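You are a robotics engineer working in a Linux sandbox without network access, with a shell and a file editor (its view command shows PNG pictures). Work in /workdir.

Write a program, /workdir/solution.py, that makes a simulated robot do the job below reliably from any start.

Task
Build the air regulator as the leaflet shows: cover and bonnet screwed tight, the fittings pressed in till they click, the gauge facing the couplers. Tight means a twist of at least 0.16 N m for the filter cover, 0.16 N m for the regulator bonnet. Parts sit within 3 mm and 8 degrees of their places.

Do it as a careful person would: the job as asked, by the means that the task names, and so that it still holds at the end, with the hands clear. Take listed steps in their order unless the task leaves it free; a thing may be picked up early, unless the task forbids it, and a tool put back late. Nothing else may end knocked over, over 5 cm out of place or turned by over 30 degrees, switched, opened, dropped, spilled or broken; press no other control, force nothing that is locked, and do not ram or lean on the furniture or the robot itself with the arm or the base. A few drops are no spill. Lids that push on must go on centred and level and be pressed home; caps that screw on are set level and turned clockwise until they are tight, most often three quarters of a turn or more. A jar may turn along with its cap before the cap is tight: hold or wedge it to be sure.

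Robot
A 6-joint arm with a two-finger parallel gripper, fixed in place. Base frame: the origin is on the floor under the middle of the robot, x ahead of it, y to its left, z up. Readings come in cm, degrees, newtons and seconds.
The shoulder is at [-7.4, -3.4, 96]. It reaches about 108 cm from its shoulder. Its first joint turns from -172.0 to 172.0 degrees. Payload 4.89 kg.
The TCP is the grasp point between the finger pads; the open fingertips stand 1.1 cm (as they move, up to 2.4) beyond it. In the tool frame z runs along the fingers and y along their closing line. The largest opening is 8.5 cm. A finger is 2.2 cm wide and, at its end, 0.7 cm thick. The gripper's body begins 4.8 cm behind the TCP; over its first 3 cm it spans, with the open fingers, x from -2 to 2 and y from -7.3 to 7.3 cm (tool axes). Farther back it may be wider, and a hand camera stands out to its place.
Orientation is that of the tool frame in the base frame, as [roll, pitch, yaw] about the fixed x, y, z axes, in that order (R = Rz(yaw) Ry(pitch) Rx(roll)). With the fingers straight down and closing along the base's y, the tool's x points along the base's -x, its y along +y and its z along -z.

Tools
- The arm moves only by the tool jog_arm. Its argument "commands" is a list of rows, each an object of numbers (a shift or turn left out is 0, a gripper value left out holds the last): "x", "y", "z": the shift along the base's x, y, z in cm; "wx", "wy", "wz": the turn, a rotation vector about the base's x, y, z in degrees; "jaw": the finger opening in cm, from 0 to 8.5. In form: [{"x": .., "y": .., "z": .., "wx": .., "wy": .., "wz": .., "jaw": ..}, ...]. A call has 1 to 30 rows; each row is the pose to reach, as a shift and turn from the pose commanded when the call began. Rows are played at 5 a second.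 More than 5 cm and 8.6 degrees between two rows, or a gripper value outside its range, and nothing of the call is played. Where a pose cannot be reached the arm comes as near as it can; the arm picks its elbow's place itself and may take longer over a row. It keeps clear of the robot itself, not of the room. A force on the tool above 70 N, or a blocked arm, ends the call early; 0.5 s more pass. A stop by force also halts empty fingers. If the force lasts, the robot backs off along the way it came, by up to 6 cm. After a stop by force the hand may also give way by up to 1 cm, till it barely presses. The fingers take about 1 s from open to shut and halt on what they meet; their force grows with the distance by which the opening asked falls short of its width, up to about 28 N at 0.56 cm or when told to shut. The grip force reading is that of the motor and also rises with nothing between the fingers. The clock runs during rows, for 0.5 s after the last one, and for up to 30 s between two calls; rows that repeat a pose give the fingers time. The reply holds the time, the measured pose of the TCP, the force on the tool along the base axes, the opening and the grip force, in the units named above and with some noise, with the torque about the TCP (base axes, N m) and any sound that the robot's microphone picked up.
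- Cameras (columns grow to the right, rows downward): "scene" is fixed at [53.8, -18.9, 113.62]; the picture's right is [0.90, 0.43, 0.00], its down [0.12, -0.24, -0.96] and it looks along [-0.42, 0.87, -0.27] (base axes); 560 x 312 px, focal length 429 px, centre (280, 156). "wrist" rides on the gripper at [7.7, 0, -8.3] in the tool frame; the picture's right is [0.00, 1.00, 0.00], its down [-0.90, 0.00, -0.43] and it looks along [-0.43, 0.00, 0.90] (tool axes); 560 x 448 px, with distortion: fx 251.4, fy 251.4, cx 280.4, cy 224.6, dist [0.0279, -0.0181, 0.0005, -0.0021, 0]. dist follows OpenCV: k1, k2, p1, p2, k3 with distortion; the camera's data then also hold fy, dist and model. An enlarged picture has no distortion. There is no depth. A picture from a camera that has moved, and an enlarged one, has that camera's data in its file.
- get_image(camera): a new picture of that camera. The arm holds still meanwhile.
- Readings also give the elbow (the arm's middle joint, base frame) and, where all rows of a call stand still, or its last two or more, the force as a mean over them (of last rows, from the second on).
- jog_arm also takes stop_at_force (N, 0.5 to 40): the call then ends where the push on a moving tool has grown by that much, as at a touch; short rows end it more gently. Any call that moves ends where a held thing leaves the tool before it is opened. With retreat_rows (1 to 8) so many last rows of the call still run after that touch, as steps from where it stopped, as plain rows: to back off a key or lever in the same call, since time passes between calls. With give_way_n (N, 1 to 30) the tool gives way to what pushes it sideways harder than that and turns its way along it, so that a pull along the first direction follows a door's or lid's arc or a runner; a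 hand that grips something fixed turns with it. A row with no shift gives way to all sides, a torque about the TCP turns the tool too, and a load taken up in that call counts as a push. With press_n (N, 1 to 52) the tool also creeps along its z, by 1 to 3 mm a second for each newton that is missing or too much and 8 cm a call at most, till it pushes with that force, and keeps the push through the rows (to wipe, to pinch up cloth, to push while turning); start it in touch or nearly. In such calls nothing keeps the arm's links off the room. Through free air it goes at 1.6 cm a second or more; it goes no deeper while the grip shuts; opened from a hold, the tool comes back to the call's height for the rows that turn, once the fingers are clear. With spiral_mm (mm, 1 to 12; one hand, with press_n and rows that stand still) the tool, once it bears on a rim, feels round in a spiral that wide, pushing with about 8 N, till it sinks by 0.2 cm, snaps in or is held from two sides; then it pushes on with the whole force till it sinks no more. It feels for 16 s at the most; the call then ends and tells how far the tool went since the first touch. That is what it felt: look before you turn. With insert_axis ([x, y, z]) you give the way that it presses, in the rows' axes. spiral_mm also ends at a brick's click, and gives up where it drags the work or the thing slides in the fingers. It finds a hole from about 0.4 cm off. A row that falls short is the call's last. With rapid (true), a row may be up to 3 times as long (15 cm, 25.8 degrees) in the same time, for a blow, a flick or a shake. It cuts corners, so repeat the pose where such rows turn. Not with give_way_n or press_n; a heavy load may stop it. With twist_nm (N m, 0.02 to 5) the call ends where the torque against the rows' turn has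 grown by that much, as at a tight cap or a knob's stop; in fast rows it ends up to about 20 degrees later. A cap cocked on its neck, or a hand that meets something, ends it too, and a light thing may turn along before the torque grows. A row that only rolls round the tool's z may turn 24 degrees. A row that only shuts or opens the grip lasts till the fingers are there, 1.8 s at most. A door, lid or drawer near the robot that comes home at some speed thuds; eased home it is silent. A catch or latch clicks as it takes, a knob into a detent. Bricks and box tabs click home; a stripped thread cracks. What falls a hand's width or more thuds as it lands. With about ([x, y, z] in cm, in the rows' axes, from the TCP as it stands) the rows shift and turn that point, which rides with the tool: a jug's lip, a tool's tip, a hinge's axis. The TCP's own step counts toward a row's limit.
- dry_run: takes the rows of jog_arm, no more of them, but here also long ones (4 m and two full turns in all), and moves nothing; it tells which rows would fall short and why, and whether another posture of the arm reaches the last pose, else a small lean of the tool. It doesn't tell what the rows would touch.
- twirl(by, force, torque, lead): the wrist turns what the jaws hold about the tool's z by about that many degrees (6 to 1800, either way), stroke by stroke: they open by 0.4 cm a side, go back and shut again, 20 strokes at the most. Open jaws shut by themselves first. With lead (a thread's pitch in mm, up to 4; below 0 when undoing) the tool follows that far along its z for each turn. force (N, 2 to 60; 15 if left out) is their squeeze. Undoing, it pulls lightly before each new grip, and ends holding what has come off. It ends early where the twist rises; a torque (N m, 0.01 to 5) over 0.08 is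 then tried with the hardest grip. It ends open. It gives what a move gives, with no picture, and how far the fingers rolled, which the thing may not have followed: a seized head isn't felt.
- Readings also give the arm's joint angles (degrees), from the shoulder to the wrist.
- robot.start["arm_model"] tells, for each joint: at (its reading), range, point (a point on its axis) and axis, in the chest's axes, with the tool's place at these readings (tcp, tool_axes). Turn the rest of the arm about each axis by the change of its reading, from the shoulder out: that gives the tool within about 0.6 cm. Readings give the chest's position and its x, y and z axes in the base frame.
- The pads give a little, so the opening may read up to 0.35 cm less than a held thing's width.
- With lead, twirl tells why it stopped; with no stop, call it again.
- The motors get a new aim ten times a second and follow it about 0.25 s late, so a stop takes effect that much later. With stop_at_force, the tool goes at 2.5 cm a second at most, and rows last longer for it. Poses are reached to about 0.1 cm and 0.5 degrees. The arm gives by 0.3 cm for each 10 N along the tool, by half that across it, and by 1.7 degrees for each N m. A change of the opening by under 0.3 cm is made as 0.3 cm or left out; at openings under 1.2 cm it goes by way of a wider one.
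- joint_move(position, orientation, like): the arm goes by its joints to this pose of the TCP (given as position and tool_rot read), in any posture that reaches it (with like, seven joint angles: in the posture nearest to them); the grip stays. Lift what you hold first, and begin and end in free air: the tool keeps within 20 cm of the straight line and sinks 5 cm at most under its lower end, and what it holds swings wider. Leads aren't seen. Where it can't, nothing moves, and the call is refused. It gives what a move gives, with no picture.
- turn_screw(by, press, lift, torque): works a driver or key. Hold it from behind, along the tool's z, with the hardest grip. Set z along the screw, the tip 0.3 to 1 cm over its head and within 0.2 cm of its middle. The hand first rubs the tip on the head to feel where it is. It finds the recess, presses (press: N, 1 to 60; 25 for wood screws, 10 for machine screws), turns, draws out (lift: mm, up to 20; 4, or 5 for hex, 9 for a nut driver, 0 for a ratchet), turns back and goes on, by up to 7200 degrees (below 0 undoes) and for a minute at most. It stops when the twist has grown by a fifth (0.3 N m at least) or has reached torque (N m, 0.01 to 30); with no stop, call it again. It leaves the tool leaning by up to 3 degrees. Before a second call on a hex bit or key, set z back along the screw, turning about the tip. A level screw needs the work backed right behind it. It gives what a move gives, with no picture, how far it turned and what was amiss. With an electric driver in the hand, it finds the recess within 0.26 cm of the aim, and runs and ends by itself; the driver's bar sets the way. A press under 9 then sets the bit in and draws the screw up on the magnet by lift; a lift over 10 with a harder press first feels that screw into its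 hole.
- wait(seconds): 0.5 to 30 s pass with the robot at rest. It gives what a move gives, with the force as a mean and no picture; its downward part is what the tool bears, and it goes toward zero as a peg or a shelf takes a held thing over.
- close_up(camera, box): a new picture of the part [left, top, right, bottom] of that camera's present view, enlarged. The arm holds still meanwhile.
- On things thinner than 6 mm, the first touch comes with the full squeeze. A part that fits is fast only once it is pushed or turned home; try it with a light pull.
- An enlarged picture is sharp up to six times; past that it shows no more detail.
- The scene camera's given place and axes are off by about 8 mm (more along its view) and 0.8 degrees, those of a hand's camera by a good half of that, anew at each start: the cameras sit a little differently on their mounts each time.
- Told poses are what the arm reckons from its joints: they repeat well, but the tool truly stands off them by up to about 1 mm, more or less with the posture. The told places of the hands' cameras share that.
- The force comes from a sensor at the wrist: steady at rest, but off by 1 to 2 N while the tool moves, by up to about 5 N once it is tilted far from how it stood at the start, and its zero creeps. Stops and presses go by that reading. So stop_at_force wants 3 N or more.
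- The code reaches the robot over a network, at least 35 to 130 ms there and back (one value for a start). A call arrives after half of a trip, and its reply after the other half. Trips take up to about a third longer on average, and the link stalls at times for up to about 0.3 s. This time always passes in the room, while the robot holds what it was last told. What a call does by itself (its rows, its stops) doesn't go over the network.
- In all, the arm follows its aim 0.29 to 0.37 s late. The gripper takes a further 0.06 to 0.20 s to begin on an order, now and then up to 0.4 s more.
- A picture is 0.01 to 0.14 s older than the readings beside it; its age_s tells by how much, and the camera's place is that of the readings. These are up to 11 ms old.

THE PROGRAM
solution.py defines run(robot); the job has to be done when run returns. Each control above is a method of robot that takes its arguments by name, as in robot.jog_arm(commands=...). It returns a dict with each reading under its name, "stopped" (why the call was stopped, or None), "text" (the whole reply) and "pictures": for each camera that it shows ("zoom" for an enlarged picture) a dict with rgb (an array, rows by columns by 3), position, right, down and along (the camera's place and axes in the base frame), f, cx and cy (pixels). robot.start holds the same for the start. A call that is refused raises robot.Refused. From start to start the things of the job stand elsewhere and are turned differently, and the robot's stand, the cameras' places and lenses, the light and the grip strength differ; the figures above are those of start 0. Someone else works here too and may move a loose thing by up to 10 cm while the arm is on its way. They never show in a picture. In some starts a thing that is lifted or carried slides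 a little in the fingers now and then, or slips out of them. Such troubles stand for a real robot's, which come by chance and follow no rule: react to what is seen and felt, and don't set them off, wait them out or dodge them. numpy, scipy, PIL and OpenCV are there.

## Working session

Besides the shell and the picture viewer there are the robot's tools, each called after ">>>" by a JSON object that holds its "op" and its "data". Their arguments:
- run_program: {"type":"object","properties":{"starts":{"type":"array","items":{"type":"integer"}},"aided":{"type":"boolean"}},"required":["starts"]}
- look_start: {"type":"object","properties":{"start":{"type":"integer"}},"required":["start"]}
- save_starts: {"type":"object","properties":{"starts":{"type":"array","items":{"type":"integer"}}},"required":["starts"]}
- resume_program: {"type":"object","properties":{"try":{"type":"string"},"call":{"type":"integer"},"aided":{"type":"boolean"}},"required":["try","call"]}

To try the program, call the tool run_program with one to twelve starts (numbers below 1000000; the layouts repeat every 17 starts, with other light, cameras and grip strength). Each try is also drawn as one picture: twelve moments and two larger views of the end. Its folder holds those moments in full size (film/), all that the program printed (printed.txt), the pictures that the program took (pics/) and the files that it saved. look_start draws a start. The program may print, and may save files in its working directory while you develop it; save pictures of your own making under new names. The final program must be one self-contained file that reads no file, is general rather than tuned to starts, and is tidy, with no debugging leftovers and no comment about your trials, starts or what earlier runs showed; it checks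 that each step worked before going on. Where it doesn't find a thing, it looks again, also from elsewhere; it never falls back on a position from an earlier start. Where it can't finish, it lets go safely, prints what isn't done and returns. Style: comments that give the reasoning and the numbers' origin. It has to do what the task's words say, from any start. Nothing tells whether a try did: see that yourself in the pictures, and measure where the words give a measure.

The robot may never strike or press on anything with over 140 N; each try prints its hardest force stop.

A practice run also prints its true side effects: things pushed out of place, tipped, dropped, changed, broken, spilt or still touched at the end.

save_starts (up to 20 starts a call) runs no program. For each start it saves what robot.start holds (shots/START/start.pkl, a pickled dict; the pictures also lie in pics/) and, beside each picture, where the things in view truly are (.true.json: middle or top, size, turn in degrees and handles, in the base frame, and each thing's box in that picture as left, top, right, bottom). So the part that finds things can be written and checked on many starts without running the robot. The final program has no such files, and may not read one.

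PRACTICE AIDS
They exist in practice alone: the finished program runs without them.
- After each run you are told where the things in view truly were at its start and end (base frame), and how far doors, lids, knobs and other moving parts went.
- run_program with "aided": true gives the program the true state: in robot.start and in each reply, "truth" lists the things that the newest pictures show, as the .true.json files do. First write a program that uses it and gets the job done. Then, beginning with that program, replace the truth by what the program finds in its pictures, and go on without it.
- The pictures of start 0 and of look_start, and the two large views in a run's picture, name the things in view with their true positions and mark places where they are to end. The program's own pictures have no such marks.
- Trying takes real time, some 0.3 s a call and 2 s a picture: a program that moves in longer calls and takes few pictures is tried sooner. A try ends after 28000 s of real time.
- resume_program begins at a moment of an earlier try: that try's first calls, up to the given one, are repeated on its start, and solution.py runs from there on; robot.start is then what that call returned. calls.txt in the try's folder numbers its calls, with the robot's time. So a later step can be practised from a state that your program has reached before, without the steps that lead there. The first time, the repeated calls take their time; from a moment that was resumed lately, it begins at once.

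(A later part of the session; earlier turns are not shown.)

```bash
cd /workdir/dev; cat p45_find.py p50_hand.py
```

```text
# ----------------------------------------------------------------------------
# Finding things in pictures
# ----------------------------------------------------------------------------

def peaks(picture, name, point, radius, floor):
    """The pixels where a patch of that radius is most like the material, best first."""
    size = radius * picture.scale_at(point)
    shrink = max(1, int(size / 2))
    smooth = cv2.GaussianBlur(picture.like(name)[::shrink, ::shrink], (0, 0), size / shrink)
    window = np.ones((2 * int(2 * size / shrink) + 1,) * 2, np.uint8)
    rows, columns = np.nonzero((smooth >= cv2.dilate(smooth, window)) & (smooth > floor))
    return (np.column_stack([columns, rows]) * shrink)[np.argsort(-smooth[rows, columns])]


def find_block(picture, top):
    """The block's pose from its red, yellow and blue rings, or None. `top` is its likely height."""
    middle = picture.at_height(picture.centre, top)
    red, yellow, blue = (picture.at_height(peaks(picture, name, middle, 0.9, 0.3)[:20], top) for name in RINGS)
    best, span = (0.45, None), PORTS["blue"][0] - PORTS["red"][0]
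    for r, y, b in itertools.product(red, yellow, blue):
        if abs(math.dist(r, b) / span - 1) < 0.2 and math.dist((r + b) / 2, y) < 0.9:
            centre = picture.eye + ((r + y + b) / 3 - picture.eye) * span / math.dist(r, b)
            guess = pose(centre, turn(UP * azimuth(b - r))) @ pose((0, -PORTS["yellow"][1], 0))
            freedoms = on_level(0.5, 4) + [slide(unit(centre - picture.eye), 2.5)]
            place, quality = fit([picture], RING_MARKS, guess, freedoms)
            best = max(best, (quality, place), key=lambda pair: pair[0])
    return best[1]


def rings_match(pictures, block, hidden):
    """Whether those of the rings that should show have their colours there."""
    values, out = [], np.array([heading(angle) for angle in range(0, 360, 20)])
    for picture, ring in itertools.product(pictures, RINGS):
        points = carry(block, (*PORTS[ring], 0) + 1.2 * out)
        pixels = picture.project(points)
        columns, rows = pixels[picture.shows(pixels) & ~hidden(points, picture.eye)].round().astype(int).T
        values += list(picture.like(ring)[rows, columns])
    return len(values) < 18 or np.mean(values) > 0.3


def colour_match(picture, part, place, shifts=np.zeros((1, 2)), hidden=None, alone=True):
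    """How well a part at `place` explains the picture's colours, for each of the pixel shifts.

    It is 1 where each visible point has its material and, for a part that rests `alone` on the
    wood, the halo has none of the part's main one.
    """
    towards = unit(carry(inverse(place), picture.eye) - part.middle)
    points, materials, weights, halo = part.looks(tuple(np.round(towards * 4)))
    world = carry(place, np.vstack([points, halo]))
    pixels = picture.project(world) + shifts[:, None]
    seen = picture.shows(pixels, 0)
    if hidden is not None:
        seen &= ~hidden(world, picture.eye)
    columns, rows = np.clip(pixels + 0.5, 0, picture.size - 1).astype(int).T
    layers = np.r_[materials, np.full(len(halo), MATERIALS.index(part.colour))]
    likeness = picture.likeness[layers[:, None], rows, columns].T * seen
    count = len(points)
    inside = likeness[:, :count] @ weights / np.maximum(seen[:, :count] @ weights, 0.7 if alone else 0.3)
    return inside - 0.8 * alone * likeness[:, count:].sum(1) / np.maximum(seen[:, count:].sum(1), 0.5 * len(halo))


def is_upright(place):
    return abs(place[2, 2]) > 0.9


def in_view(picture, part, place, hidden):
    """Whether nearly all of a part at `place` would show in the picture."""
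    points = carry(place, part.points[::9])
    return np.mean(picture.shows(picture.project(points)) & ~hidden(points, picture.eye)) > 0.8


def rate(pictures, part, place, quality, hidden, alone=True):
    """A fitted part's score from its colours and its edges; a true find has 0.6 to 0.9."""
    match = np.mean([colour_match(picture, part, place, hidden=hidden, alone=alone)[0] for picture in pictures])
    return 0.65 * match + 0.35 * quality if alone else 0.4 * match + 0.6 * quality


def any_way(part, place, reach):
    """The freedoms of a part that rests on nothing known. Only the gauge's roll shows."""
    axes = place[:3, :3 if part is GAUGE else 2].T
    return [slide(axis, reach) for axis in np.eye(3)] + [swing(axis, 25 * reach) for axis in axes]


def settle(pictures, part, place, reach, hidden, table):
    """Fit a resting part to the pictures that show it. Returns its pose, its score, and the share
    of its outline that was found."""
    pictures = [p for p in pictures if p.shows(p.project(carry(place, part.middle)), 10)] or pictures
    pictures = [p for p in pictures if in_view(p, part, place, hidden)] or pictures
    alone = part.rests_on(table, place)
    if alone or len(pictures) < 2:
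        freedoms = on_level(reach, 20 * reach)[:2 if is_upright(place) else 3]
    else:
        freedoms = any_way(part, place, reach)
    place, quality = fit(pictures, part, place, freedoms, hidden)
    return place, rate(pictures, part, place, quality, hidden, alone), quality


def clues(part):
    """The materials by which a part is looked for. With its dial up, the gauge shows little of its case."""
    return [part.colour] + ["white"] * (part is GAUGE)


def guesses(picture, part, material, rests, floor, hidden, alone=True):
    """Rough poses of a part in one of the `rests` on a floor of that height, wherever one of its
    materials shows. Each comes after its colour match."""
    own = part.points[part.materials == MATERIALS.index(material)]
    core, radius = own.mean(0), np.hypot(own[:, 0], own[:, 1]).max()
    seeds = peaks(picture, material, picture.at_height(picture.centre, floor), 0.55 * min(radius, part.radius), 0.4)
    seeds = seeds[~hidden(picture.at_height(seeds, floor + part.radius), picture.eye)][:8]
    steps = np.array(list(itertools.product(np.linspace(-1.2, 1.2, 9), repeat=2)))
    for seed, rest in itertools.product(seeds, rests):
        height = floor + carry(rest, core)[2]
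        spot = picture.at_height(seed, height)
        shifts = steps * picture.scale_at(spot)
        for yaw in range(0, 360, 360 if is_upright(rest) else 15):
            place = pose(rotation=turn(UP * yaw)) @ rest
            place = shifted(place, spot - carry(place, core))
            scores = colour_match(picture, part, place, shifts, alone=alone)
            moved = picture.at_height(seed + shifts[scores.argmax()], height) - spot
            yield scores.max(), shifted(place, moved)


def distinct(rough, part, count):
    """The best rough poses that differ from one another."""
    chosen = []
    for match, place in sorted(rough, key=lambda guess: -guess[0]):
        if match < 0.4 or len(chosen) == count:
            break
        if not any(math.dist(carry(place, part.middle), carry(other, part.middle)) < 1.2
                   and angle_between(place[:3, 2], other[:3, 2]) < 40 and place[2, 0] * other[2, 0] >= 0
                   for other in chosen):
            chosen.append(place)
    return chosen


def overlaps(part, place, solids, depth=0.05):
    points = carry(place, part.points[::5])
    return any(np.mean(solid.distance(points) < -depth) > 0.08 for solid in solids)


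def take_stock(scene, pictures):
    """Bring the places of the loose parts up to date. Returns the parts that were seen."""
    hidden, claims = behind(scene.fixed()), []
    for part in (part for part in PARTS if part not in scene.fitted):
        rough = [guess for picture, material in itertools.product(pictures, clues(part))
                 for guess in guesses(picture, part, material, part.rests, scene.table, hidden)]
        for start in distinct(rough, part, 10):
            place, score, _ = settle(pictures, part, start, 0.5, hidden, scene.table)
            # From one side, a part in an odd posture can pass for another one.
            odd = not np.allclose(place[2, :3], part.rests[0][2, :3], atol=0.05)
            claims.append((score - 0.05 * odd, part, place, True))
        known = scene.places.pop(part, None)
        if known is not None:
            place, score, _ = settle(pictures, part, known, 0.4, hidden, scene.table)
            claims.append((score, part, place, True))
            if not any(in_view(picture, part, known, hidden) for picture in pictures):
                claims.append((0.75, part, known, False))  # out of sight, it is taken to have stayed
    seen, taken = set(), []
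    for score, part, place, sighted in sorted(claims, key=lambda claim: -claim[0]):
        if score > 0.5 and part not in scene.places and not overlaps(part, place, taken):
            scene.places[part] = place
            taken += solids_of(part, place)
            seen |= {part} if sighted else set()
    return seen


def find_perched(scene, pictures, part):
    """The score and the pose of a part that lies on other things or leans against them."""
    solids = scene.solids(part)
    hidden, rough = behind(solids), []
    sides = (-UP, UP, (0, 1, 0), (0, -1, 0)) if part is GAUGE else (-UP,)
    rests = [lying(part.radius, slope, x) for slope in (-50, -25, 0, 25, 50) for x in sides]
    rests += [STANDING, upside_down(part.length)]
    # The nipple's steel is much like the block's, but its brass stem shows.
    for picture, material in itertools.product(pictures, ["brass"] if part is NIPPLE else clues(part)):
        found = guesses(picture, part, material, rests, scene.block[2, 3], hidden, part is not NIPPLE)
        for place in distinct(found, part, 16):
            # How far along the line of sight it lies is told by the other pictures.
            ray = unit(carry(place, part.middle) - picture.eye)
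            places = [shifted(place, ray * step) for step in np.arange(-2, 4.1, 0.4)]
            rough += [(np.mean([colour_match(p, part, place, hidden=hidden, alone=False) for p in pictures]), place)
                      for place in places if not overlaps(part, place, solids, 0.4)]
    best = (0.0, None)
    for place in distinct(rough, part, 12):
        for reach in (0.7, 0.3):
            place, quality = fit(pictures, part, place, any_way(part, place, reach), hidden)
        points = carry(place, part.points[::5])
        shown = np.mean([p.shows(p.project(points)) & ~hidden(points, p.eye) for p in pictures])
        if shown > 0.5 and points[:, 2].min() > scene.table - 0.3 and not overlaps(part, place, solids, 0.2):
            best = max(best, (rate(pictures, part, place, quality, hidden, False), place), key=lambda pair: pair[0])
    return best


class TableMap:
    """The pictures of the table, laid out flat round the block."""

    CELL, HALF = 0.25, (56, 40)

    def __init__(self, pictures, block):
        self.pictures = pictures
        self.corner = block @ pose((-self.HALF[0], -self.HALF[1], -BLOCK_HEIGHT))
        x, y = np.meshgrid(*(np.arange(0, 2 * half, self.CELL) for half in self.HALF))
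        self.points = carry(self.corner, np.dstack([x, y, 0 * x]))

    def layer(self, material, height):
        """The likeness to a material, for things of that height; 0 where nothing was seen."""
        total, weights = 0.0, 1e-6
        for picture in self.pictures:
            pixels = picture.project(self.points + UP * height).astype(np.float32)
            weight = picture.shows(pixels) / np.sum((self.points - picture.eye)[..., :2] ** 2 + 50, -1) ** 2 * 1e6
            total = total + weight * cv2.remap(picture.like(material), pixels, None, cv2.INTER_LINEAR)
            weights = weights + weight
        return np.float32(total / weights)

    def rectangles(self, layer, half, yaws, open_back=False):
        """The poses and scores of rectangles that are filled and have an empty border, best first."""
        steps = np.arange(-int((half[0] + 2) / self.CELL), int((half[0] + 2) / self.CELL) + 1) * self.CELL
        grid = np.dstack([*np.meshgrid(steps, steps), np.zeros((len(steps),) * 2)])
        scores = []
        for yaw in yaws:
            x, y, _ = np.moveaxis(grid @ turn(UP * yaw), -1, 0)
            beyond = np.maximum(np.abs(x) - half[0], np.abs(y) - half[1])
            inside, border = beyond < 0, (beyond >= 0) & (beyond < 1.2) & ((y < half[1]) | (not open_back))
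            scores.append(cv2.filter2D(layer, -1, np.float32(inside / inside.sum() - border / border.sum())))
        best, turns = np.max(scores, 0), np.argmax(scores, 0)
        while True:
            cell = np.unravel_index(best.argmax(), best.shape)
            place = pose(self.points[cell], turn(UP * yaws[turns[cell]]) @ self.corner[:3, :3])
            yield place, best[cell]
            best[Solid(place, (half[0] + 2, half[1] + 2, 1)).distance(self.points) < 0] = -1

    def stands(self):
        """The wooden stands as solids."""
        found = self.rectangles(self.layer("stand", STAND_HEIGHT), STAND_HALF, np.arange(0, 180, 3))
        tops = [fit(self.pictures, STAND_MARKS, shifted(place, UP * STAND_HEIGHT), on_level(0.5, 5))[0]
                for place, score in itertools.islice(found, 3) if score > 0.4]
        return [slab(top, np.add(STAND_HALF, 0.1), STAND_HEIGHT) for top in tops]

    def leaflet(self):
        """The leaflet, and the room behind it, as solids. The white card is found by its lower edge."""
        strip = (LEAFLET_HALF[0], 0.75)
        place, score = next(self.rectangles(self.layer("white", 0), strip, np.arange(-24, 24.1, 1.5), True))
        if score < 0.45:
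            return []
        foot = place @ pose((0, -strip[1], 0))
        card = foot @ pose(rotation=turn((-LEAFLET_LEAN, 0, 0))) @ pose((0, 3.8, LEAFLET_HALF[1] - 2))
        wall = pose(carry(foot, (0, LEAFLET_DEPTH, 0)), self.corner[:3, :3]) @ pose((0, 20, 0))
        return [Solid(card, (LEAFLET_HALF[0] + 0.6, 4, LEAFLET_HALF[1] + 2.3)), Solid(wall, (100, 20, 100))]

# ----------------------------------------------------------------------------
# Moving the hand and its camera over the table
# ----------------------------------------------------------------------------

def outline(gap, part=None, grip=None):
    """The balls of the hand, and of a part in it."""
    own = hand_balls(round(gap, 1))
    if part is None:
        return own
    points = carry(grip, part.points[::11])
    return np.vstack([own, np.column_stack([points, np.full(len(points), 0.1)])])


class Hand(Arm):
    """The arm, with ways that keep clear of the scene, and the wrist camera."""

    CRUISE = 6.8  # over the table: higher than any loose part, should one have been moved
    AIM = 11.0  # the angle between the tool's z and the camera's line to what it looks at

    def __init__(self, robot):
        super().__init__(robot)
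        self.lens = robot.start["pictures"]["wrist"]
        self.mount = inverse(self.tool) @ camera_pose(self.lens)
        self.correction = np.eye(4)
        self.scene = None
        self.held = None  # the part in the fingers ...
        self.grip = None  # ... its pose in the tool frame ...
        self.width = 0.0  # ... and its width between the pads
        self.last_seen = None  # where the part in question last was
        self.wood = None  # the table's colour
        self.stops = []  # the tool poses at which a step has failed

    def reaches(self, tools, spare=3):
        """Which tool poses lie within reach with so many degrees to spare, and not where a step
        has failed twice."""
        tools, stops = np.asarray(tools), np.reshape(self.stops, (-1, 4, 4))
        distances = np.linalg.norm(tools[:, None, :3, 3] - stops[:, :3, 3], axis=-1)
        cosines = (np.einsum("aij,bij->ab", tools[:, :3, :3], stops[:, :3, :3]) - 1) / 2
        near = (distances < 4) & (cosines > math.cos(math.radians(20)))
        return (self.kinematics.solve(tools)[1] > spare) & (near.sum(1) < 2)

    def room(self, tools, shape, solids, enough=0.7, spare=3):
        """The least gap round the balls `shape` and the wrist, for each tool pose; -inf where the
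        pose is out of reach."""
        tools = np.asarray(tools)
        gaps, reached = np.full(len(tools), -np.inf), self.reaches(tools, spare)
        if reached.any():
            tools = tools[reached]
            housings = self.kinematics.housings(self.kinematics.solve(tools)[0])
            count = housings.shape[1]
            points = shape[:, :3] @ tools[:, :3, :3].transpose(0, 2, 1) + tools[:, None, :3, 3]
            points, radii = np.hstack([points, housings]), np.r_[shape[:, 3], [Kinematics.HOUSING] * count]
            # The table's height is known best, so the hand may come nearer to it.
            gaps[reached] = 3 * ((points[..., 2] - radii).min(1) - self.scene.table)
            low = np.r_[shape[:, 2] > -7, [False] * count]
            for chosen in (low, ~low):  # the fingers apart from the rest: each then has few things near it
                gaps[reached] = np.minimum(gaps[reached], clearance(points[:, chosen], radii[chosen], solids, enough))
        return gaps

    def sweep(self, a, b):
        """Close poses from `a` to `b`. The TCP goes straight while the tool turns as the
        joints would turn it, which never winds the wrist into its stop."""
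        (qa, qb), spare = self.kinematics.solve([a, b])
        if spare.min() < 0:
            return None
        count = 1 + int(max(np.abs(qb - qa).sum() / 3, gap_between(a, b)[0]))
        shares = np.arange(1, count)[:, None] / count
        return [pose(*pair) for pair in zip(a[:3, 3] + (b - a)[:3, 3] * shares,
                                            self.kinematics.rotations(qa + (qb - qa) * shares))] + [b]

    def smooth(self, poses):
        q, spare = self.kinematics.solve(poses)
        return spare.min() > 0 and np.abs(np.diff(q, axis=0)).max() < 20

    def cruising(self, tool, shape):
        """How far the tool has to rise to clear the loose parts."""
        return self.scene.table + self.CRUISE - (carry(tool, shape[:, :3])[:, 2] - shape[:, 3]).min()

    def route(self, start, goal, shape, without=None):
        """The rows to `goal`: up, across as low as the scene lets, and down. None if there is no way."""
        if self.scene is None:
            across = self.sweep(start, goal)
            return thinned(start, across) if across and self.smooth([start] + across) else None
        solids = self.scene.solids(without)
        inward = unit((self.kinematics.base - (start + goal)[:3, 3] / 2) * (1, 1, 0))
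        starts, goals = ([shifted(t, UP * max(0, self.cruising(t, shape) + extra))
                          for extra in (0, 2, 4, 7, 11, 16, 22)] for t in (start, goal))
        # The way keeps 1 cm off everything, but it may lead out of a spot that has less.
        least = min(1.0, self.room(starts, shape, solids, 1.3, 0).max() - 0.2)
        for a, b in zip(starts, goals):
            straight = self.sweep(a, b)
            # A bend towards the robot goes round the leaflet, and one away from it round its own base.
            for bend in (0, 10, -10, 20) if straight else ():
                across = [shifted(t, inward * bend * math.sin(math.pi * (k + 1) / len(straight)))
                          for k, t in enumerate(straight)]
                poses = line(start, a, 1) + across + line(b, goal, 1)
                needs = np.minimum(max(least, -3) + 0.1 * np.arange(len(across) + 1), 1.0)
                if ((bend == 0 or len(across) > 3 * abs(bend)) and self.smooth([start] + poses)
                        and np.all(self.room([a] + across, shape, solids, 1.3, 0) > needs)):
                    return thinned(start, poses, (a, b))
        return None

    def way_to(self, goal, jaw=None):
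        shape = outline(max(self.gap, self.jaw if jaw is None else jaw), self.held, self.grip)
        return self.route(self.aim, goal, shape, self.held)

    def go(self, poses, jaw=None, **options):
        """Play the poses. Returns whether a force on the tool stopped them; raises where the part
        has dropped or the arm itself was held up."""
        way = [self.aim] + poses
        stopped = self.play(poses, jaw, **options)
        if self.held is not None and (self.gap < self.width - 0.6 or "left the tool" in stopped):
            part, self.held = self.held, None
            self.last_seen = carry(self.tool @ self.grip, part.middle)
            raise Trouble(f"the {part.name} slipped out of the fingers")
        if "blocked" in stopped or "out of reach" in stopped:
            self.stops += [self.tool] * 2
            # The way that it came is known to be free.
            reached = np.argmin([np.dot(gap_between(self.tool, t), (1, 0.3)) for t in way])
            back = way[:max(1, reached)][::-1]
            self.play(line(self.aim, back[0]) + back[1:])
            raise Trouble("the arm was held up")
        return stopped

    def twirl(self, **arguments):
        """Returns why the robot stopped turning."""
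        self.read(self.call("twirl", **arguments))
        self.aim, self.jaw = self.tool, self.gap
        note("twirl", rolled=self.reply.get("fingers rolled"), stopped=self.reply["stopped"], force=self.force, gap=self.gap)
        return self.reply["stopped"] or ""

    def travel(self, goal, jaw=None):
        rows = self.way_to(goal, jaw)
        if rows is None:
            raise Trouble("no free way")
        # The fingers change their opening only once the hand has risen.
        low = 0 if jaw is None or self.scene is None else sum(1 for _ in itertools.takewhile(
            lambda t: math.dist(t[:2, 3], self.aim[:2, 3]) < 0.01 and t[2, 3] > self.aim[2, 3], rows[:-1]))
        if self.go(rows[:low]) or self.go(rows[low:] + [goal], jaw):
            self.stops += [self.tool] * 2
            raise Trouble("the hand met something on its way")

    def view(self, point, distance, yaw, lean):
        """The tool pose from which the camera sees `point` in the middle of the field above the fingers."""
        rotation = frame(-UP, heading(yaw))
        rotation = turn(-rotation[:, 1] * lean) @ rotation
        ray = rotation @ turn((0, -self.AIM, 0)) @ UP
        return pose(point - distance * ray - rotation @ self.mount[:3, 3], rotation)

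    def face(self, point, distance, yaws, leans=(0, 12, 24, 36, 46)):
        """Bring the camera over a point, as upright as the arm's reach and the scene allow."""
        for lean, yaw in itertools.product(leans, yaws):
            goal = self.view(point, distance, yaw, lean)
            jaw = 8.5 if self.held is None else None
            if self.reaches([goal])[0] and self.way_to(goal, jaw):
                return self.travel(goal, jaw)
        raise Trouble("no view of that place")

    def shoot(self, points=None):
        """An enlarged picture that just holds the points, or else of the field above the fingers."""
        size = np.array(self.lens["rgb"].shape[1::-1])
        if points is None:
            # The open fingertips come into view 35 degrees from the tool's z.
            points = carry(self.tool @ pose(self.mount[:3, 3]),
                           [turn((0, -angle, 0)) @ UP * 30 for angle in (2 * self.AIM - 34, 34)])
        local = carry(inverse(self.tool @ self.mount @ self.correction), points)
        pixels = self.lens["f"] * local[:, :2] / np.maximum(local[:, 2:], 1) + (self.lens["cx"], self.lens["cy"])
        low, high = np.clip(pixels.min(0), 0, size), np.clip(pixels.max(0), 0, size)
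        span = size * max(1 / 6, ((high - low) / size).max())
        corner = np.clip((low + high - span) / 2, 0, size - span)
        reply = self.call("close_up", camera="wrist", box=[int(v) for v in (*corner, *(corner + span))])
        picture = Picture(reply["pictures"]["zoom"], self.correction)
        picture.sort_colours(self.wood)
        # The arm is at rest and free now, so the next rows count from where it truly is.
        self.aim = self.tool = picture.told @ inverse(self.mount)
        return picture


def around(centre, radius):
    return centre + radius * np.vstack([np.eye(3), -np.eye(3)])


def thinned(start, poses, corners=()):
    """As few of the poses as the limit on a row (5 cm, 8.6 degrees) allows."""
    rows = [start]
    for here, then in zip(poses, poses[1:]):
        distance, angle = gap_between(rows[-1], then)
        corner = any(np.allclose(here, t) for t in corners) and gap_between(rows[-1], here)[0] > 0.5
        if distance > 4.5 or angle > 8 or corner:
            rows.append(here)
    return rows[1:] + poses[-1:]
```

```bash
cd /workdir/dev; cat p60_grasps.py; sed -n 1,250p p70_job.py
```

```text
# ----------------------------------------------------------------------------
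# Choosing grasps. A part that lies has to be turned upright in the hand, so
# the fingers lean by about 45 degrees both at the table and at the port.
# ----------------------------------------------------------------------------

PLAYS = (0.55, 0.3)  # how far each finger stands off a part before it closes: as a rule, and in a tight spot
LETTING_GO = 0.7  # how much the fingers open to let go
LEAST_ROOM = 0.12
THREAD = 0.5  # how far a cap sinks while it is screwed on


def release_height(part):
    """Where the fingers let a part go. A cap then rests on its thread; the others drop the rest of the way."""
    return part.seat + {"cap": THREAD, "insert": 0.2, "fitting": 0.45}[part.kind]


class Grasp:
    """A way to take a part. `bite` is the length of the line along which the pads touch it."""

    def __init__(self, tool, place, hold, lean, bite):
        self.tool, self.place, self.grip = tool, place, inverse(tool) @ place
        self.width, self.spare, self.lean, self.bite = hold.width, hold.spare, lean, bite
        self.opening = min(hold.width + 2 * PLAYS[0], 8.5)
        # A long bite keeps the part from turning between the pads.
        self.score = 0.5 * min(bite, 2.2) - 6e-5 * lean ** 2 - 0.5 * hold.spare


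def under_pads(points, width, margin=0.0):
    """Which points, in the tool frame, lie between the two pads."""
    back = fingertip(width) - points[:, 2]
    return (np.abs(points[:, 0]) < PAD_HALF + margin) & (back > -margin) & (back < PAD_LENGTH + margin)


def grasps(part, place, floor):
    """Grasps of a resting part with a level closing line, at many leans from the plumb line."""
    for hold in part.holds:
        contact = carry(place, hold.line)
        axis, leans = unit(contact[-1] - contact[0]), range(-60, 61, 15 if hold.spare else 5)
        if hold.across is not None:
            sides = [sign * place[:3, :3] @ hold.across for sign in (1, -1)]
        elif is_upright(place):
            sides = [unit(np.cross(axis, heading(yaw))) for yaw in range(0, 360, 15)]
            leans = () if hold.spare else (-45, -30, -15, 0, 15, 30)
        else:
            sides = [sign * unit(np.cross(UP, axis)) for sign in (1, -1)]
        tip = fingertip(hold.width)
        for y, lean in itertools.product((y for y in sides if abs(y[2]) < 0.3), leans):
            z = turn(y * lean) @ unit(y * y[2] - UP)
            rotation = np.column_stack([np.cross(y, z), y, z])
            # An upright round part may be given any turn; with this one it can be laid down.
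            lower = np.cross(y, place[:3, 2])
            spun = place if hold.across is not None or not is_upright(place) else pose(
                place[:3, 3], frame(place[:3, 2], lower if lower @ z > 0 else -lower))
            for along in np.arange(-0.15, hold.length + 0.7, 0.3):
                tool = pose(contact[0] + along * axis - z * (tip - PAD_HALF), rotation)
                lowest = carry(tool, [(x, 0, tip) for x in (-PAD_HALF, PAD_HALF)])[:, 2].min()
                tool = shifted(tool, UP * max(0, floor + 0.2 - lowest))
                bite = under_pads(carry(inverse(tool), contact), hold.width).mean() * hold.length
                if bite < (0.8 if hold.spare else 1.1):
                    continue
                # No thicker piece of the part may come between the pads.
                skin = carry(inverse(tool) @ place, part.points)
                if np.abs(skin[under_pads(skin, hold.width, 0.15), 1]).max(initial=0) < hold.width / 2 + 0.05:
                    yield Grasp(tool, spun, hold, lean, bite)


def merit(room):
    """The worth of some room round the fingers: the first millimetres count most."""
    return np.where(room > LEAST_ROOM, 1.5 * np.sqrt(np.clip(room, 0, 0.6)), -np.inf)


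class Planner:
    """Finds a grasp that suits both the place where a part is and the one where it is to go."""

    GOOD = 2.1  # a grasp with a lower score is worth laying the part down anew

    def __init__(self, hand, part):
        self.hand, self.part, self.scene = hand, part, hand.scene
        self.refresh()

    def refresh(self):
        self.solids = self.scene.solids(self.part)
        self.seats = spins(self.scene.port(self.part.port, release_height(self.part)), 10)
        self.known = {}

    def room(self, tools, gap, solids=None):
        """The room at each pose, where the hand can also go straight up from it."""
        tools, shape = np.array(tools), outline(gap)
        rooms = self.hand.room(tools, shape, self.solids if solids is None else solids)
        for height in (2.0, 5.0, 9.0):
            free = rooms > LEAST_ROOM
            if free.any():
                raised = pose(UP * height) @ tools[free]
                rooms[free] = np.minimum(rooms[free], 2 * self.hand.room(raised, shape, self.solids))
        return rooms

    def picks(self, place):
        """The grasps for which there is room at `place`, best first."""
        lowest = carry(place, self.part.points)[:, 2].min()
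        found = list(grasps(self.part, place, self.scene.table if lowest < self.scene.table + 1 else lowest))
        solids = self.solids + solids_of(self.part, place)
        for width in {grasp.width for grasp in found}:
            group = [grasp for grasp in found if grasp.width == width]
            openings = np.minimum(width + 2 * np.array(PLAYS), 8.5)
            merits = np.array([merit(self.room([grasp.tool for grasp in group], opening, solids))
                               for opening in openings])
            for grasp, column in zip(group, merits.T):
                grasp.opening, grasp.score = openings[column.argmax()], grasp.score + column.max()
        return sorted((grasp for grasp in found if grasp.score > -np.inf), key=lambda grasp: -grasp.score)

    def at_port(self, grip, width):
        """The merit of each turn of the seated part, held with this grip."""
        return merit(self.room(self.seats @ inverse(grip), width + LETTING_GO))

    def port_merit(self, grasp):
        """The merit of the grasp at the port. A hand that leans little stays well over the table."""
        key = (grasp.width, *np.round(grasp.grip[:3, 2:], 2).ravel())
        lean = angle_between(-grasp.grip[:3, 2], UP)
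        if grasp.spare or lean > 90:
            return -np.inf
            self.known[key] = self.at_port(grasp.grip, grasp.width).max() - 6e-5 * lean ** 2

    def seat_for(self, grip, width, start):
        """The seated pose that leaves most room and takes the least turning from the tool pose `start`."""
        tools = self.seats @ inverse(grip)
        q, _ = self.hand.kinematics.solve(np.concatenate([[start], tools]))
        merits = self.at_port(grip, width) - 0.0007 * np.abs(q[1:] - q[0]).sum(1)
        for k in np.argsort(-merits)[:8]:
            if merits[k] > -np.inf and self.hand.route(start, shifted(tools[k], UP * 6),
                                                       outline(width, self.part, grip), self.part):
                return self.seats[k]
        return None

    def usable(self, grasp):
        return self.hand.way_to(shifted(grasp.tool, UP * self.hand.cruising(grasp.tool, outline(grasp.opening))),
                                grasp.opening) is not None

    def direct(self, picks):
        """The score of the best grasp with which the part goes straight to its port, and that grasp."""
        best = (-np.inf, None)
        for grasp in picks:
            if grasp.score + merit(1.0) - 6e-5 * angle_between(-grasp.grip[:3, 2], UP) ** 2 < best[0] + 0.02:
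                continue
            score = grasp.score + self.port_merit(grasp)
            if (score > best[0] + 0.02 and self.usable(grasp)
                    and self.seat_for(grasp.grip, grasp.width, grasp.tool) is not None):
                best = (score, grasp)
        return best

    def spots(self, away):
        """Free spots on the table round the block, the nearest to the part first."""
        grid = carry(self.scene.block, [(x, y, 1 - BLOCK_HEIGHT) for x in range(-30, 31, 3) for y in range(-18, 19, 3)])
        free = clearance(grid[:, None], 0, self.solids, 9)
        if away is not None:
            free = np.minimum(free, np.linalg.norm(grid - away, axis=1) - 6)
        here = carry(self.scene.places[self.part], self.part.middle)
        costs = np.linalg.norm(grid - here, axis=1) - 8 * free + 100 * (free < 5)
        chosen = []
        for spot in grid[np.argsort(costs)][:np.sum(free >= 5)]:
            if all(math.dist(spot, other) > 8 for other in chosen):
                chosen.append(spot - UP)
        return chosen[:12]

    def detour(self, picks, away=None):
        """A grasp, and a resting pose to lay the part down in, from which it can go to its port.

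        Returns them after the score that the second grasp will have."""
        kinds = {(g.width, *np.round(g.grip[:3, 2] * 4)): g for g in picks[::-1]}
        firsts = sorted(kinds.values(), key=lambda grasp: -grasp.score)
        layings = np.array([pose(spot, turn(UP * yaw)) for spot in self.spots(away) for yaw in range(0, 360, 20)])
        options = []
        for rest in self.part.rests if len(layings) else ():
            seconds = sorted(((g.score + self.port_merit(g), g) for g in grasps(self.part, rest, 0.0)),
                             key=lambda pair: -pair[0])
            seconds = list({g.lean: (score, g) for score, g in seconds[::-1] if score > -np.inf}.values())[-6:]
            goals = layings @ rest
            if not seconds:
                continue
            then = np.max([score + merit(self.room(goals @ inverse(g.grip), g.opening)) for score, g in seconds], 0)
            good = np.nonzero(then > max(then.max() - 0.25, -99))[0]
            good = good[np.argsort(-then[good], kind="stable")][:80]
            # A hand that leans by more than 60 degrees would lie on the table.
            for grasp in [g for g in firsts if len(good) and (rest @ inverse(g.grip))[2, 2] < -0.5][:16]:
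                tools = goals[good] @ inverse(grasp.grip)
                q, _ = self.hand.kinematics.solve(np.concatenate([[grasp.tool], tools]))
                total = (grasp.score + then[good] + merit(self.room(tools, grasp.width + LETTING_GO))
                         - 0.001 * np.abs(q[1:] - q[0]).sum(1) - 0.3 * (rest is not self.part.rests[0]))
                options.append((total.max(), then[good][total.argmax()], grasp, goals[good][total.argmax()]))
        for total, score, grasp, goal in sorted(options, key=lambda option: -option[0])[:12]:
            if total > -np.inf and self.usable(grasp) and self.hand.route(
                    grasp.tool, goal @ inverse(grasp.grip), outline(grasp.width, self.part, grasp.grip), self.part):
                return score, grasp, goal
        return -np.inf, None, None

    def shove(self, place):
        """The start of the shut fingers, and their move, that brings the part farthest into the open."""
        points, tip = carry(place, self.part.points[::3]), UP * fingertip(0)
        top = points[points[:, 2] > points[:, 2].max() - 0.25].mean(0)
        foot = np.r_[points.mean(0)[:2], points[:, 2].min()]
        best, shares = (-np.inf, None, None), np.linspace(0, 1, 7)
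        for yaw, distance in itertools.product(range(0, 360, 15), (3, 6)):
            way = heading(azimuth(place[:3, 2]) + yaw)
            gaps = clearance(points + shares[:, None, None] * way * distance, 0, self.solids, 2.5)
            if gaps.min() < min(gaps[0], 0) - 0.1:
                continue
            # A push from behind is surer than a drag from on top, and across its axis a part rolls away.
            gain = gaps[-1] - 0.05 * distance - 0.7 * abs(math.sin(math.radians(yaw)))
            rear = foot - way * (((foot - points) @ way).max() + PAD_HALF + 0.2) + 0.5 * UP
            starts = [(gain, tool) for tool in spins(pose(top - 0.3 * UP + tip, frame(-UP, way)), 45)]
            starts += [(gain + 1.5, tool) for tool in spins(pose(rear + tip, frame(-UP, way)), 180)]
            for score, tool in (start for start in starts if start[0] + merit(1.0) > best[0]):
                score += merit(self.room([shifted(tool, k * distance * way) for k in shares], 0.0).min())
                best = max(best, (score, tool, way * distance), key=lambda option: option[0])
        return best[1:]

# ----------------------------------------------------------------------------
# Keeping track of the workplace
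# ----------------------------------------------------------------------------

class Lookout:
    """Takes the pictures from which the scene is built and kept up to date."""

    TABLE = 75.0  # an ordinary table's height; it only aims the first pictures
    HALF_WIDTH = 48.0  # the workplace to either side of the block; a wall and other work lie beyond

    def __init__(self, hand):
        self.hand, self.scene = hand, None

    def front(self):
        return azimuth(-self.scene.block[:3, 1])

    def sweep_for_block(self):
        """Sweep the table from high up till the block shows. Returns its rough pose."""
        for radius, bearing in itertools.product((64, 48, 80), (58, 20, 40, 90, -15, -50)):
            try:
                self.hand.face(heading(bearing) * radius + UP * self.TABLE, 50, [bearing + 180])
            except Trouble:
                continue
            picture = self.hand.shoot()
            block = find_block(picture, self.TABLE + BLOCK_HEIGHT)
            if block is not None:
                self.hand.wood = picture.wood
                return block
        raise Trouble("the block was not found")

    def set_up(self):
        """Find the block, and calibrate the camera on its rings and on the fingers."""
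        hand = self.hand
        block = self.sweep_for_block()
        self.scene = hand.scene = Scene(block)
        # Till the leaflet has been seen, the hand keeps out of the room behind the block.
        self.scene.surroundings = [Solid(block @ pose((0, 40, 0)), (90, 22, 26))]
        views, pads = [], []
        for side, lean, distance in ((85, 0, 24), (0, 0, 32), (-85, 0, 24), (0, 35, 22)):
            try:
                hand.face(self.scene.port("yellow")[:3, 3], distance,
                          [self.front() + side, self.front() + 0.7 * side], (lean, lean + 10))
            except Trouble:
                continue
            views.append(hand.shoot(carry(block, list(itertools.product((-9, 9), (-6, 5), (0,))))))
        for gap in (3.0, 7.5):
            hand.go([hand.aim] * 3, gap)
            tip = fingertip(gap)
            corners = list(itertools.product((PAD_HALF,), (-gap / 2 - 1.4, gap / 2 + 1.4), (tip + 0.4, tip - 4.3)))
            pads.append((hand.shoot(carry(hand.tool, corners)), hand.tool, hand.gap))
        hand.correction, block = calibrate(views, block, pads)
        surroundings = self.scene.surroundings
        self.scene = hand.scene = Scene(block)
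        self.scene.surroundings = surroundings

    def survey(self, side=0, distance=44):
        """Look over the whole workplace: the stands, the leaflet and the loose parts."""
        scene, pictures = self.scene, []
        for x, y in ((0, -12), (-33, -12), (-33, 13), (0, 13), (33, 13), (33, -12)):
            spot = carry(scene.block, (x, y, -BLOCK_HEIGHT))
            try:
                yaws = [self.front() + side + k for k in (0, 30, -30)] + [azimuth(spot) + 180]
                self.hand.face(spot, distance, yaws)
            except Trouble:
                continue
            pictures.append(self.hand.shoot())
        table = TableMap(pictures, scene.block)
        leaflet = table.leaflet() if pictures else []
        if not leaflet:
            raise Trouble("the leaflet was not found")
        scene.surroundings = table.stands() + leaflet
        right = Solid(scene.block @ pose((self.HALF_WIDTH + 26, 0, 0)), (20, 100, 8))
        scene.surroundings.append(right)
        take_stock(scene, pictures)
        # A part that lies farther out shows that there is room for a hand over it.
        reach = min([carry(inverse(scene.block) @ place, part.middle)[0] for part, place in scene.places.items()],
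                    default=0)
        scene.surroundings.append(Solid(scene.block @ pose((min(-self.HALF_WIDTH, reach - 9) - 20, 0, 0)),
                                        (20, 100, 100)))

    def look_at(self, point, field, distance=27, side=0, leans=(0, 12, 24, 36, 46)):
        """Two pictures of the `field`, from places 12 cm apart; the second gives depth."""
        hand, towards = self.hand, azimuth(point - self.hand.kinematics.base) + 180
        hand.face(point, distance, [towards + side + k for k in (0, 25, -25, 50, -50)], leans)
        pictures = [hand.shoot(field)]
        for step in (-12, 12, -7, 7):
            goal = shifted(hand.aim, step * hand.aim[:3, 1])
            if hand.reaches([goal])[0] and hand.way_to(goal):
                hand.travel(goal)
                return pictures + [hand.shoot(field)]
        return pictures

    def confirm(self, part):
        """Look closely at the place where a loose part should be. Returns whether it is there."""
        scene = self.scene
        for side in (0, 45):
            if part in scene.places:
                self.hand.last_seen = last = carry(scene.places[part], part.middle)
                seen = take_stock(scene, self.look_at(last, around(last, 7), side=side))
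                # One that has moved far was seen from the side only.
                if part in seen and math.dist(last, carry(scene.places[part], part.middle)) < 4:
                    return True
        return False

    def search_near(self, part, side):
        """Look round the place where a part was last seen: on the table, then on top of things."""
        if self.hand.last_seen is not None:
            spot = self.hand.last_seen * (1, 1, 0) + UP * self.scene.table
            pictures = self.look_at(spot, around(spot, 15), 38, side)
            if part not in take_stock(self.scene, pictures) and side:
                self.search_on_top(part, pictures)

    def search_on_top(self, part, pictures):
        score, place = find_perched(self.scene, pictures, part)
        note("perched", part=part.name, score=score, **({} if place is None else dict(place=place)))
        if score > 0.55:
            self.scene.places[part] = place

    def search_block(self, part, side):
        """Look whether a part has dropped into its port, or onto the block."""
        pictures = self.look_at_block(side=side)
        seat = self.scene.port(part.port, part.seat + 0.5)
        if not self.find_in_port(pictures, part, spins(seat, 30 if part is GAUGE else 360)):
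            self.search_on_top(part, pictures)

    def find(self, part):
        """Look closely at a part. Where it is not, look round that place, on the block and everywhere."""
        searches = [lambda: None, lambda: self.search_near(part, 0), lambda: self.search_block(part, 0), self.survey,
                    lambda: self.search_near(part, 70), lambda: self.search_block(part, -70),
                    lambda: self.survey(70, 40)]
        for search in searches:
            search()
            if part in self.scene.fitted or self.confirm(part):
                return
        raise Trouble(f"the {part.name} was not found")

    def fit_block(self, pictures, hiders=(), reach=0.6):
        """Follow the block, which is loose. Returns whether it showed where it should."""
        scene = self.scene
        hidden = behind([*hiders, *scene.on_block()])
        block, quality = fit(pictures, BLOCK_MARKS, scene.block, on_level(reach, 5 * reach), hidden)
        found = quality > 0.42 and rings_match(pictures, block, hidden)
        note("block", q=quality, found=found, shift=(block - scene.block)[:3, 3], turn=gap_between(block, scene.block)[1])
        if found:
            scene.move_block(block)
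        return found

    def look_at_block(self, side=0):
        """Two pictures of the block, to which it is fitted anew."""
        scene, hand = self.scene, self.hand
        for _ in range(2):
            corners = carry(scene.block, list(itertools.product((-11.5, 11.5), (-6, 6), (0, 6))))
            pictures = self.look_at(scene.block[:3, 3], corners, 30, side, (12, 24, 0, 36))
            if self.fit_block(pictures) or self.fit_block(pictures, reach=2.0):
                return pictures
            hand.face(scene.block[:3, 3], 44, [self.front(), self.front() + 30, self.front() - 30])
            block = find_block(hand.shoot(), scene.block[2, 3])
            if block is not None:
                scene.move_block(shifted(block, UP * (scene.block - block)[2, 3]))
        raise Trouble("the block was lost from sight")

    def measure(self, pictures, part, expected):
        """The score of a part in its port, and its pose there."""
        scene, port = self.scene, self.scene.port(part.port)
        hidden = behind(scene.fixed(part))
        shifts = [slide(axis, reach) for axis, reach in zip(np.eye(3), (0.4, 0.4, 0.8))]
        turns = [swing(UP, 20)] if part is GAUGE else []
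        place, _ = fit(pictures, part, expected, shifts + turns, hidden)
        place, quality = fit(pictures, part, place, [np.multiply(row, 0.3) for row in shifts + turns]
                             + [swing(axis, 5) for axis in np.eye(3)[:2]], hidden)
        score = rate(pictures, part, place, quality, hidden, alone=False)
        local = inverse(port) @ place
        off = carry(local, part.middle) - part.middle
        note("measure", part=part.name, q=quality, score=score, off=off, tilt=angle_between(place[:3, 2], UP),
             yaw=azimuth(local[:3, 0]))
        return score * (math.hypot(*off[:2]) < 0.3), port @ pose(UP * off[2], turn(UP * azimuth(local[:3, 0])))

    def find_in_port(self, pictures, part, starts):
        """Returns whether the pictures show the part in its port; it then counts as fitted."""
        score, place = max((self.measure(pictures, part, start) for start in starts), key=lambda pair: pair[0])
        if score > 0.48:
            self.scene.places[part] = place
            self.scene.fitted.add(part)
        return score > 0.48

    def check(self, *parts):
        """Look whether the parts sit in their ports. One that shows from neither side counts as lost."""
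        scene = self.scene
        scene.fitted.update(parts)
        for side in (0, 50, -50):
            pictures = self.look_at_block(side=side)
            parts = [part for part in parts if not self.find_in_port(pictures, part, [scene.places[part]])]
            if not parts:
                return
        for part in parts:
            scene.fitted.discard(part)
            self.hand.last_seen = scene.places.pop(part)[:3, 3]
        raise Trouble(f"the {parts[0].name} is not in its port")


# ----------------------------------------------------------------------------
# The job
# ----------------------------------------------------------------------------

class Fitter:
    """Brings the parts to their ports and makes them fast."""

    TWIST = 0.25  # N m: half as much again as the task asks for
    PITCH = 1.6  # mm: a cap sinks by its 0.5 cm in about 1100 degrees

    def __init__(self, hand, lookout):
        self.hand, self.lookout, self.scene = hand, lookout, lookout.scene
        self.traced = None  # the held part's edges, as they showed when it was taken
        self.taken_at = None  # the tool's pose at that time
        self.clicks = 0  # how many clicks had been heard before the newest part came to its port
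        self.rolled = 0.0  # how far the newest cap has been turned on
        self.cocked = None  # a cap that went tight before it was down

    # -- Taking and leaving ---------------------------------------------------

    def hiders(self, part):
        return behind(fingers(self.hand.tool, self.hand.gap) + self.scene.fixed(part))

    def picture_of(self, part, place):
        return self.hand.shoot(around(carry(place, part.middle), part.length / 2 + 1.5))

    def rise(self):
        """Straight up, till the hand is clear of the loose parts, and by 2 cm at least."""
        hand = self.hand
        height = max(2, hand.cruising(hand.aim, outline(hand.jaw, hand.held, hand.grip)))
        hand.go(line(hand.aim, shifted(hand.aim, UP * height), 1.5))

    def close_on(self, part, tool, width):
        """Come straight down to `tool` and shut the fingers."""
        hand = self.hand
        if hand.go(line(hand.aim, tool, 0.5), stop_at_force=6):
            hand.stops.append(hand.tool)
            self.rise()
            raise Trouble(f"the fingers met something on the way to the {part.name}")
        hand.go([tool] * 3, max(0, width - 1))
        note("closed", gap=hand.gap, width=width, force=hand.force)
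        if not -0.4 < hand.gap - width < 0.25:
            hand.stops.append(tool)
            hand.go([tool] * 2, max(hand.gap, width) + LETTING_GO)
            self.rise()
            raise Trouble(f"the fingers missed the {part.name}")

    def take(self, part, grasp):
        hand, place = self.hand, grasp.place
```

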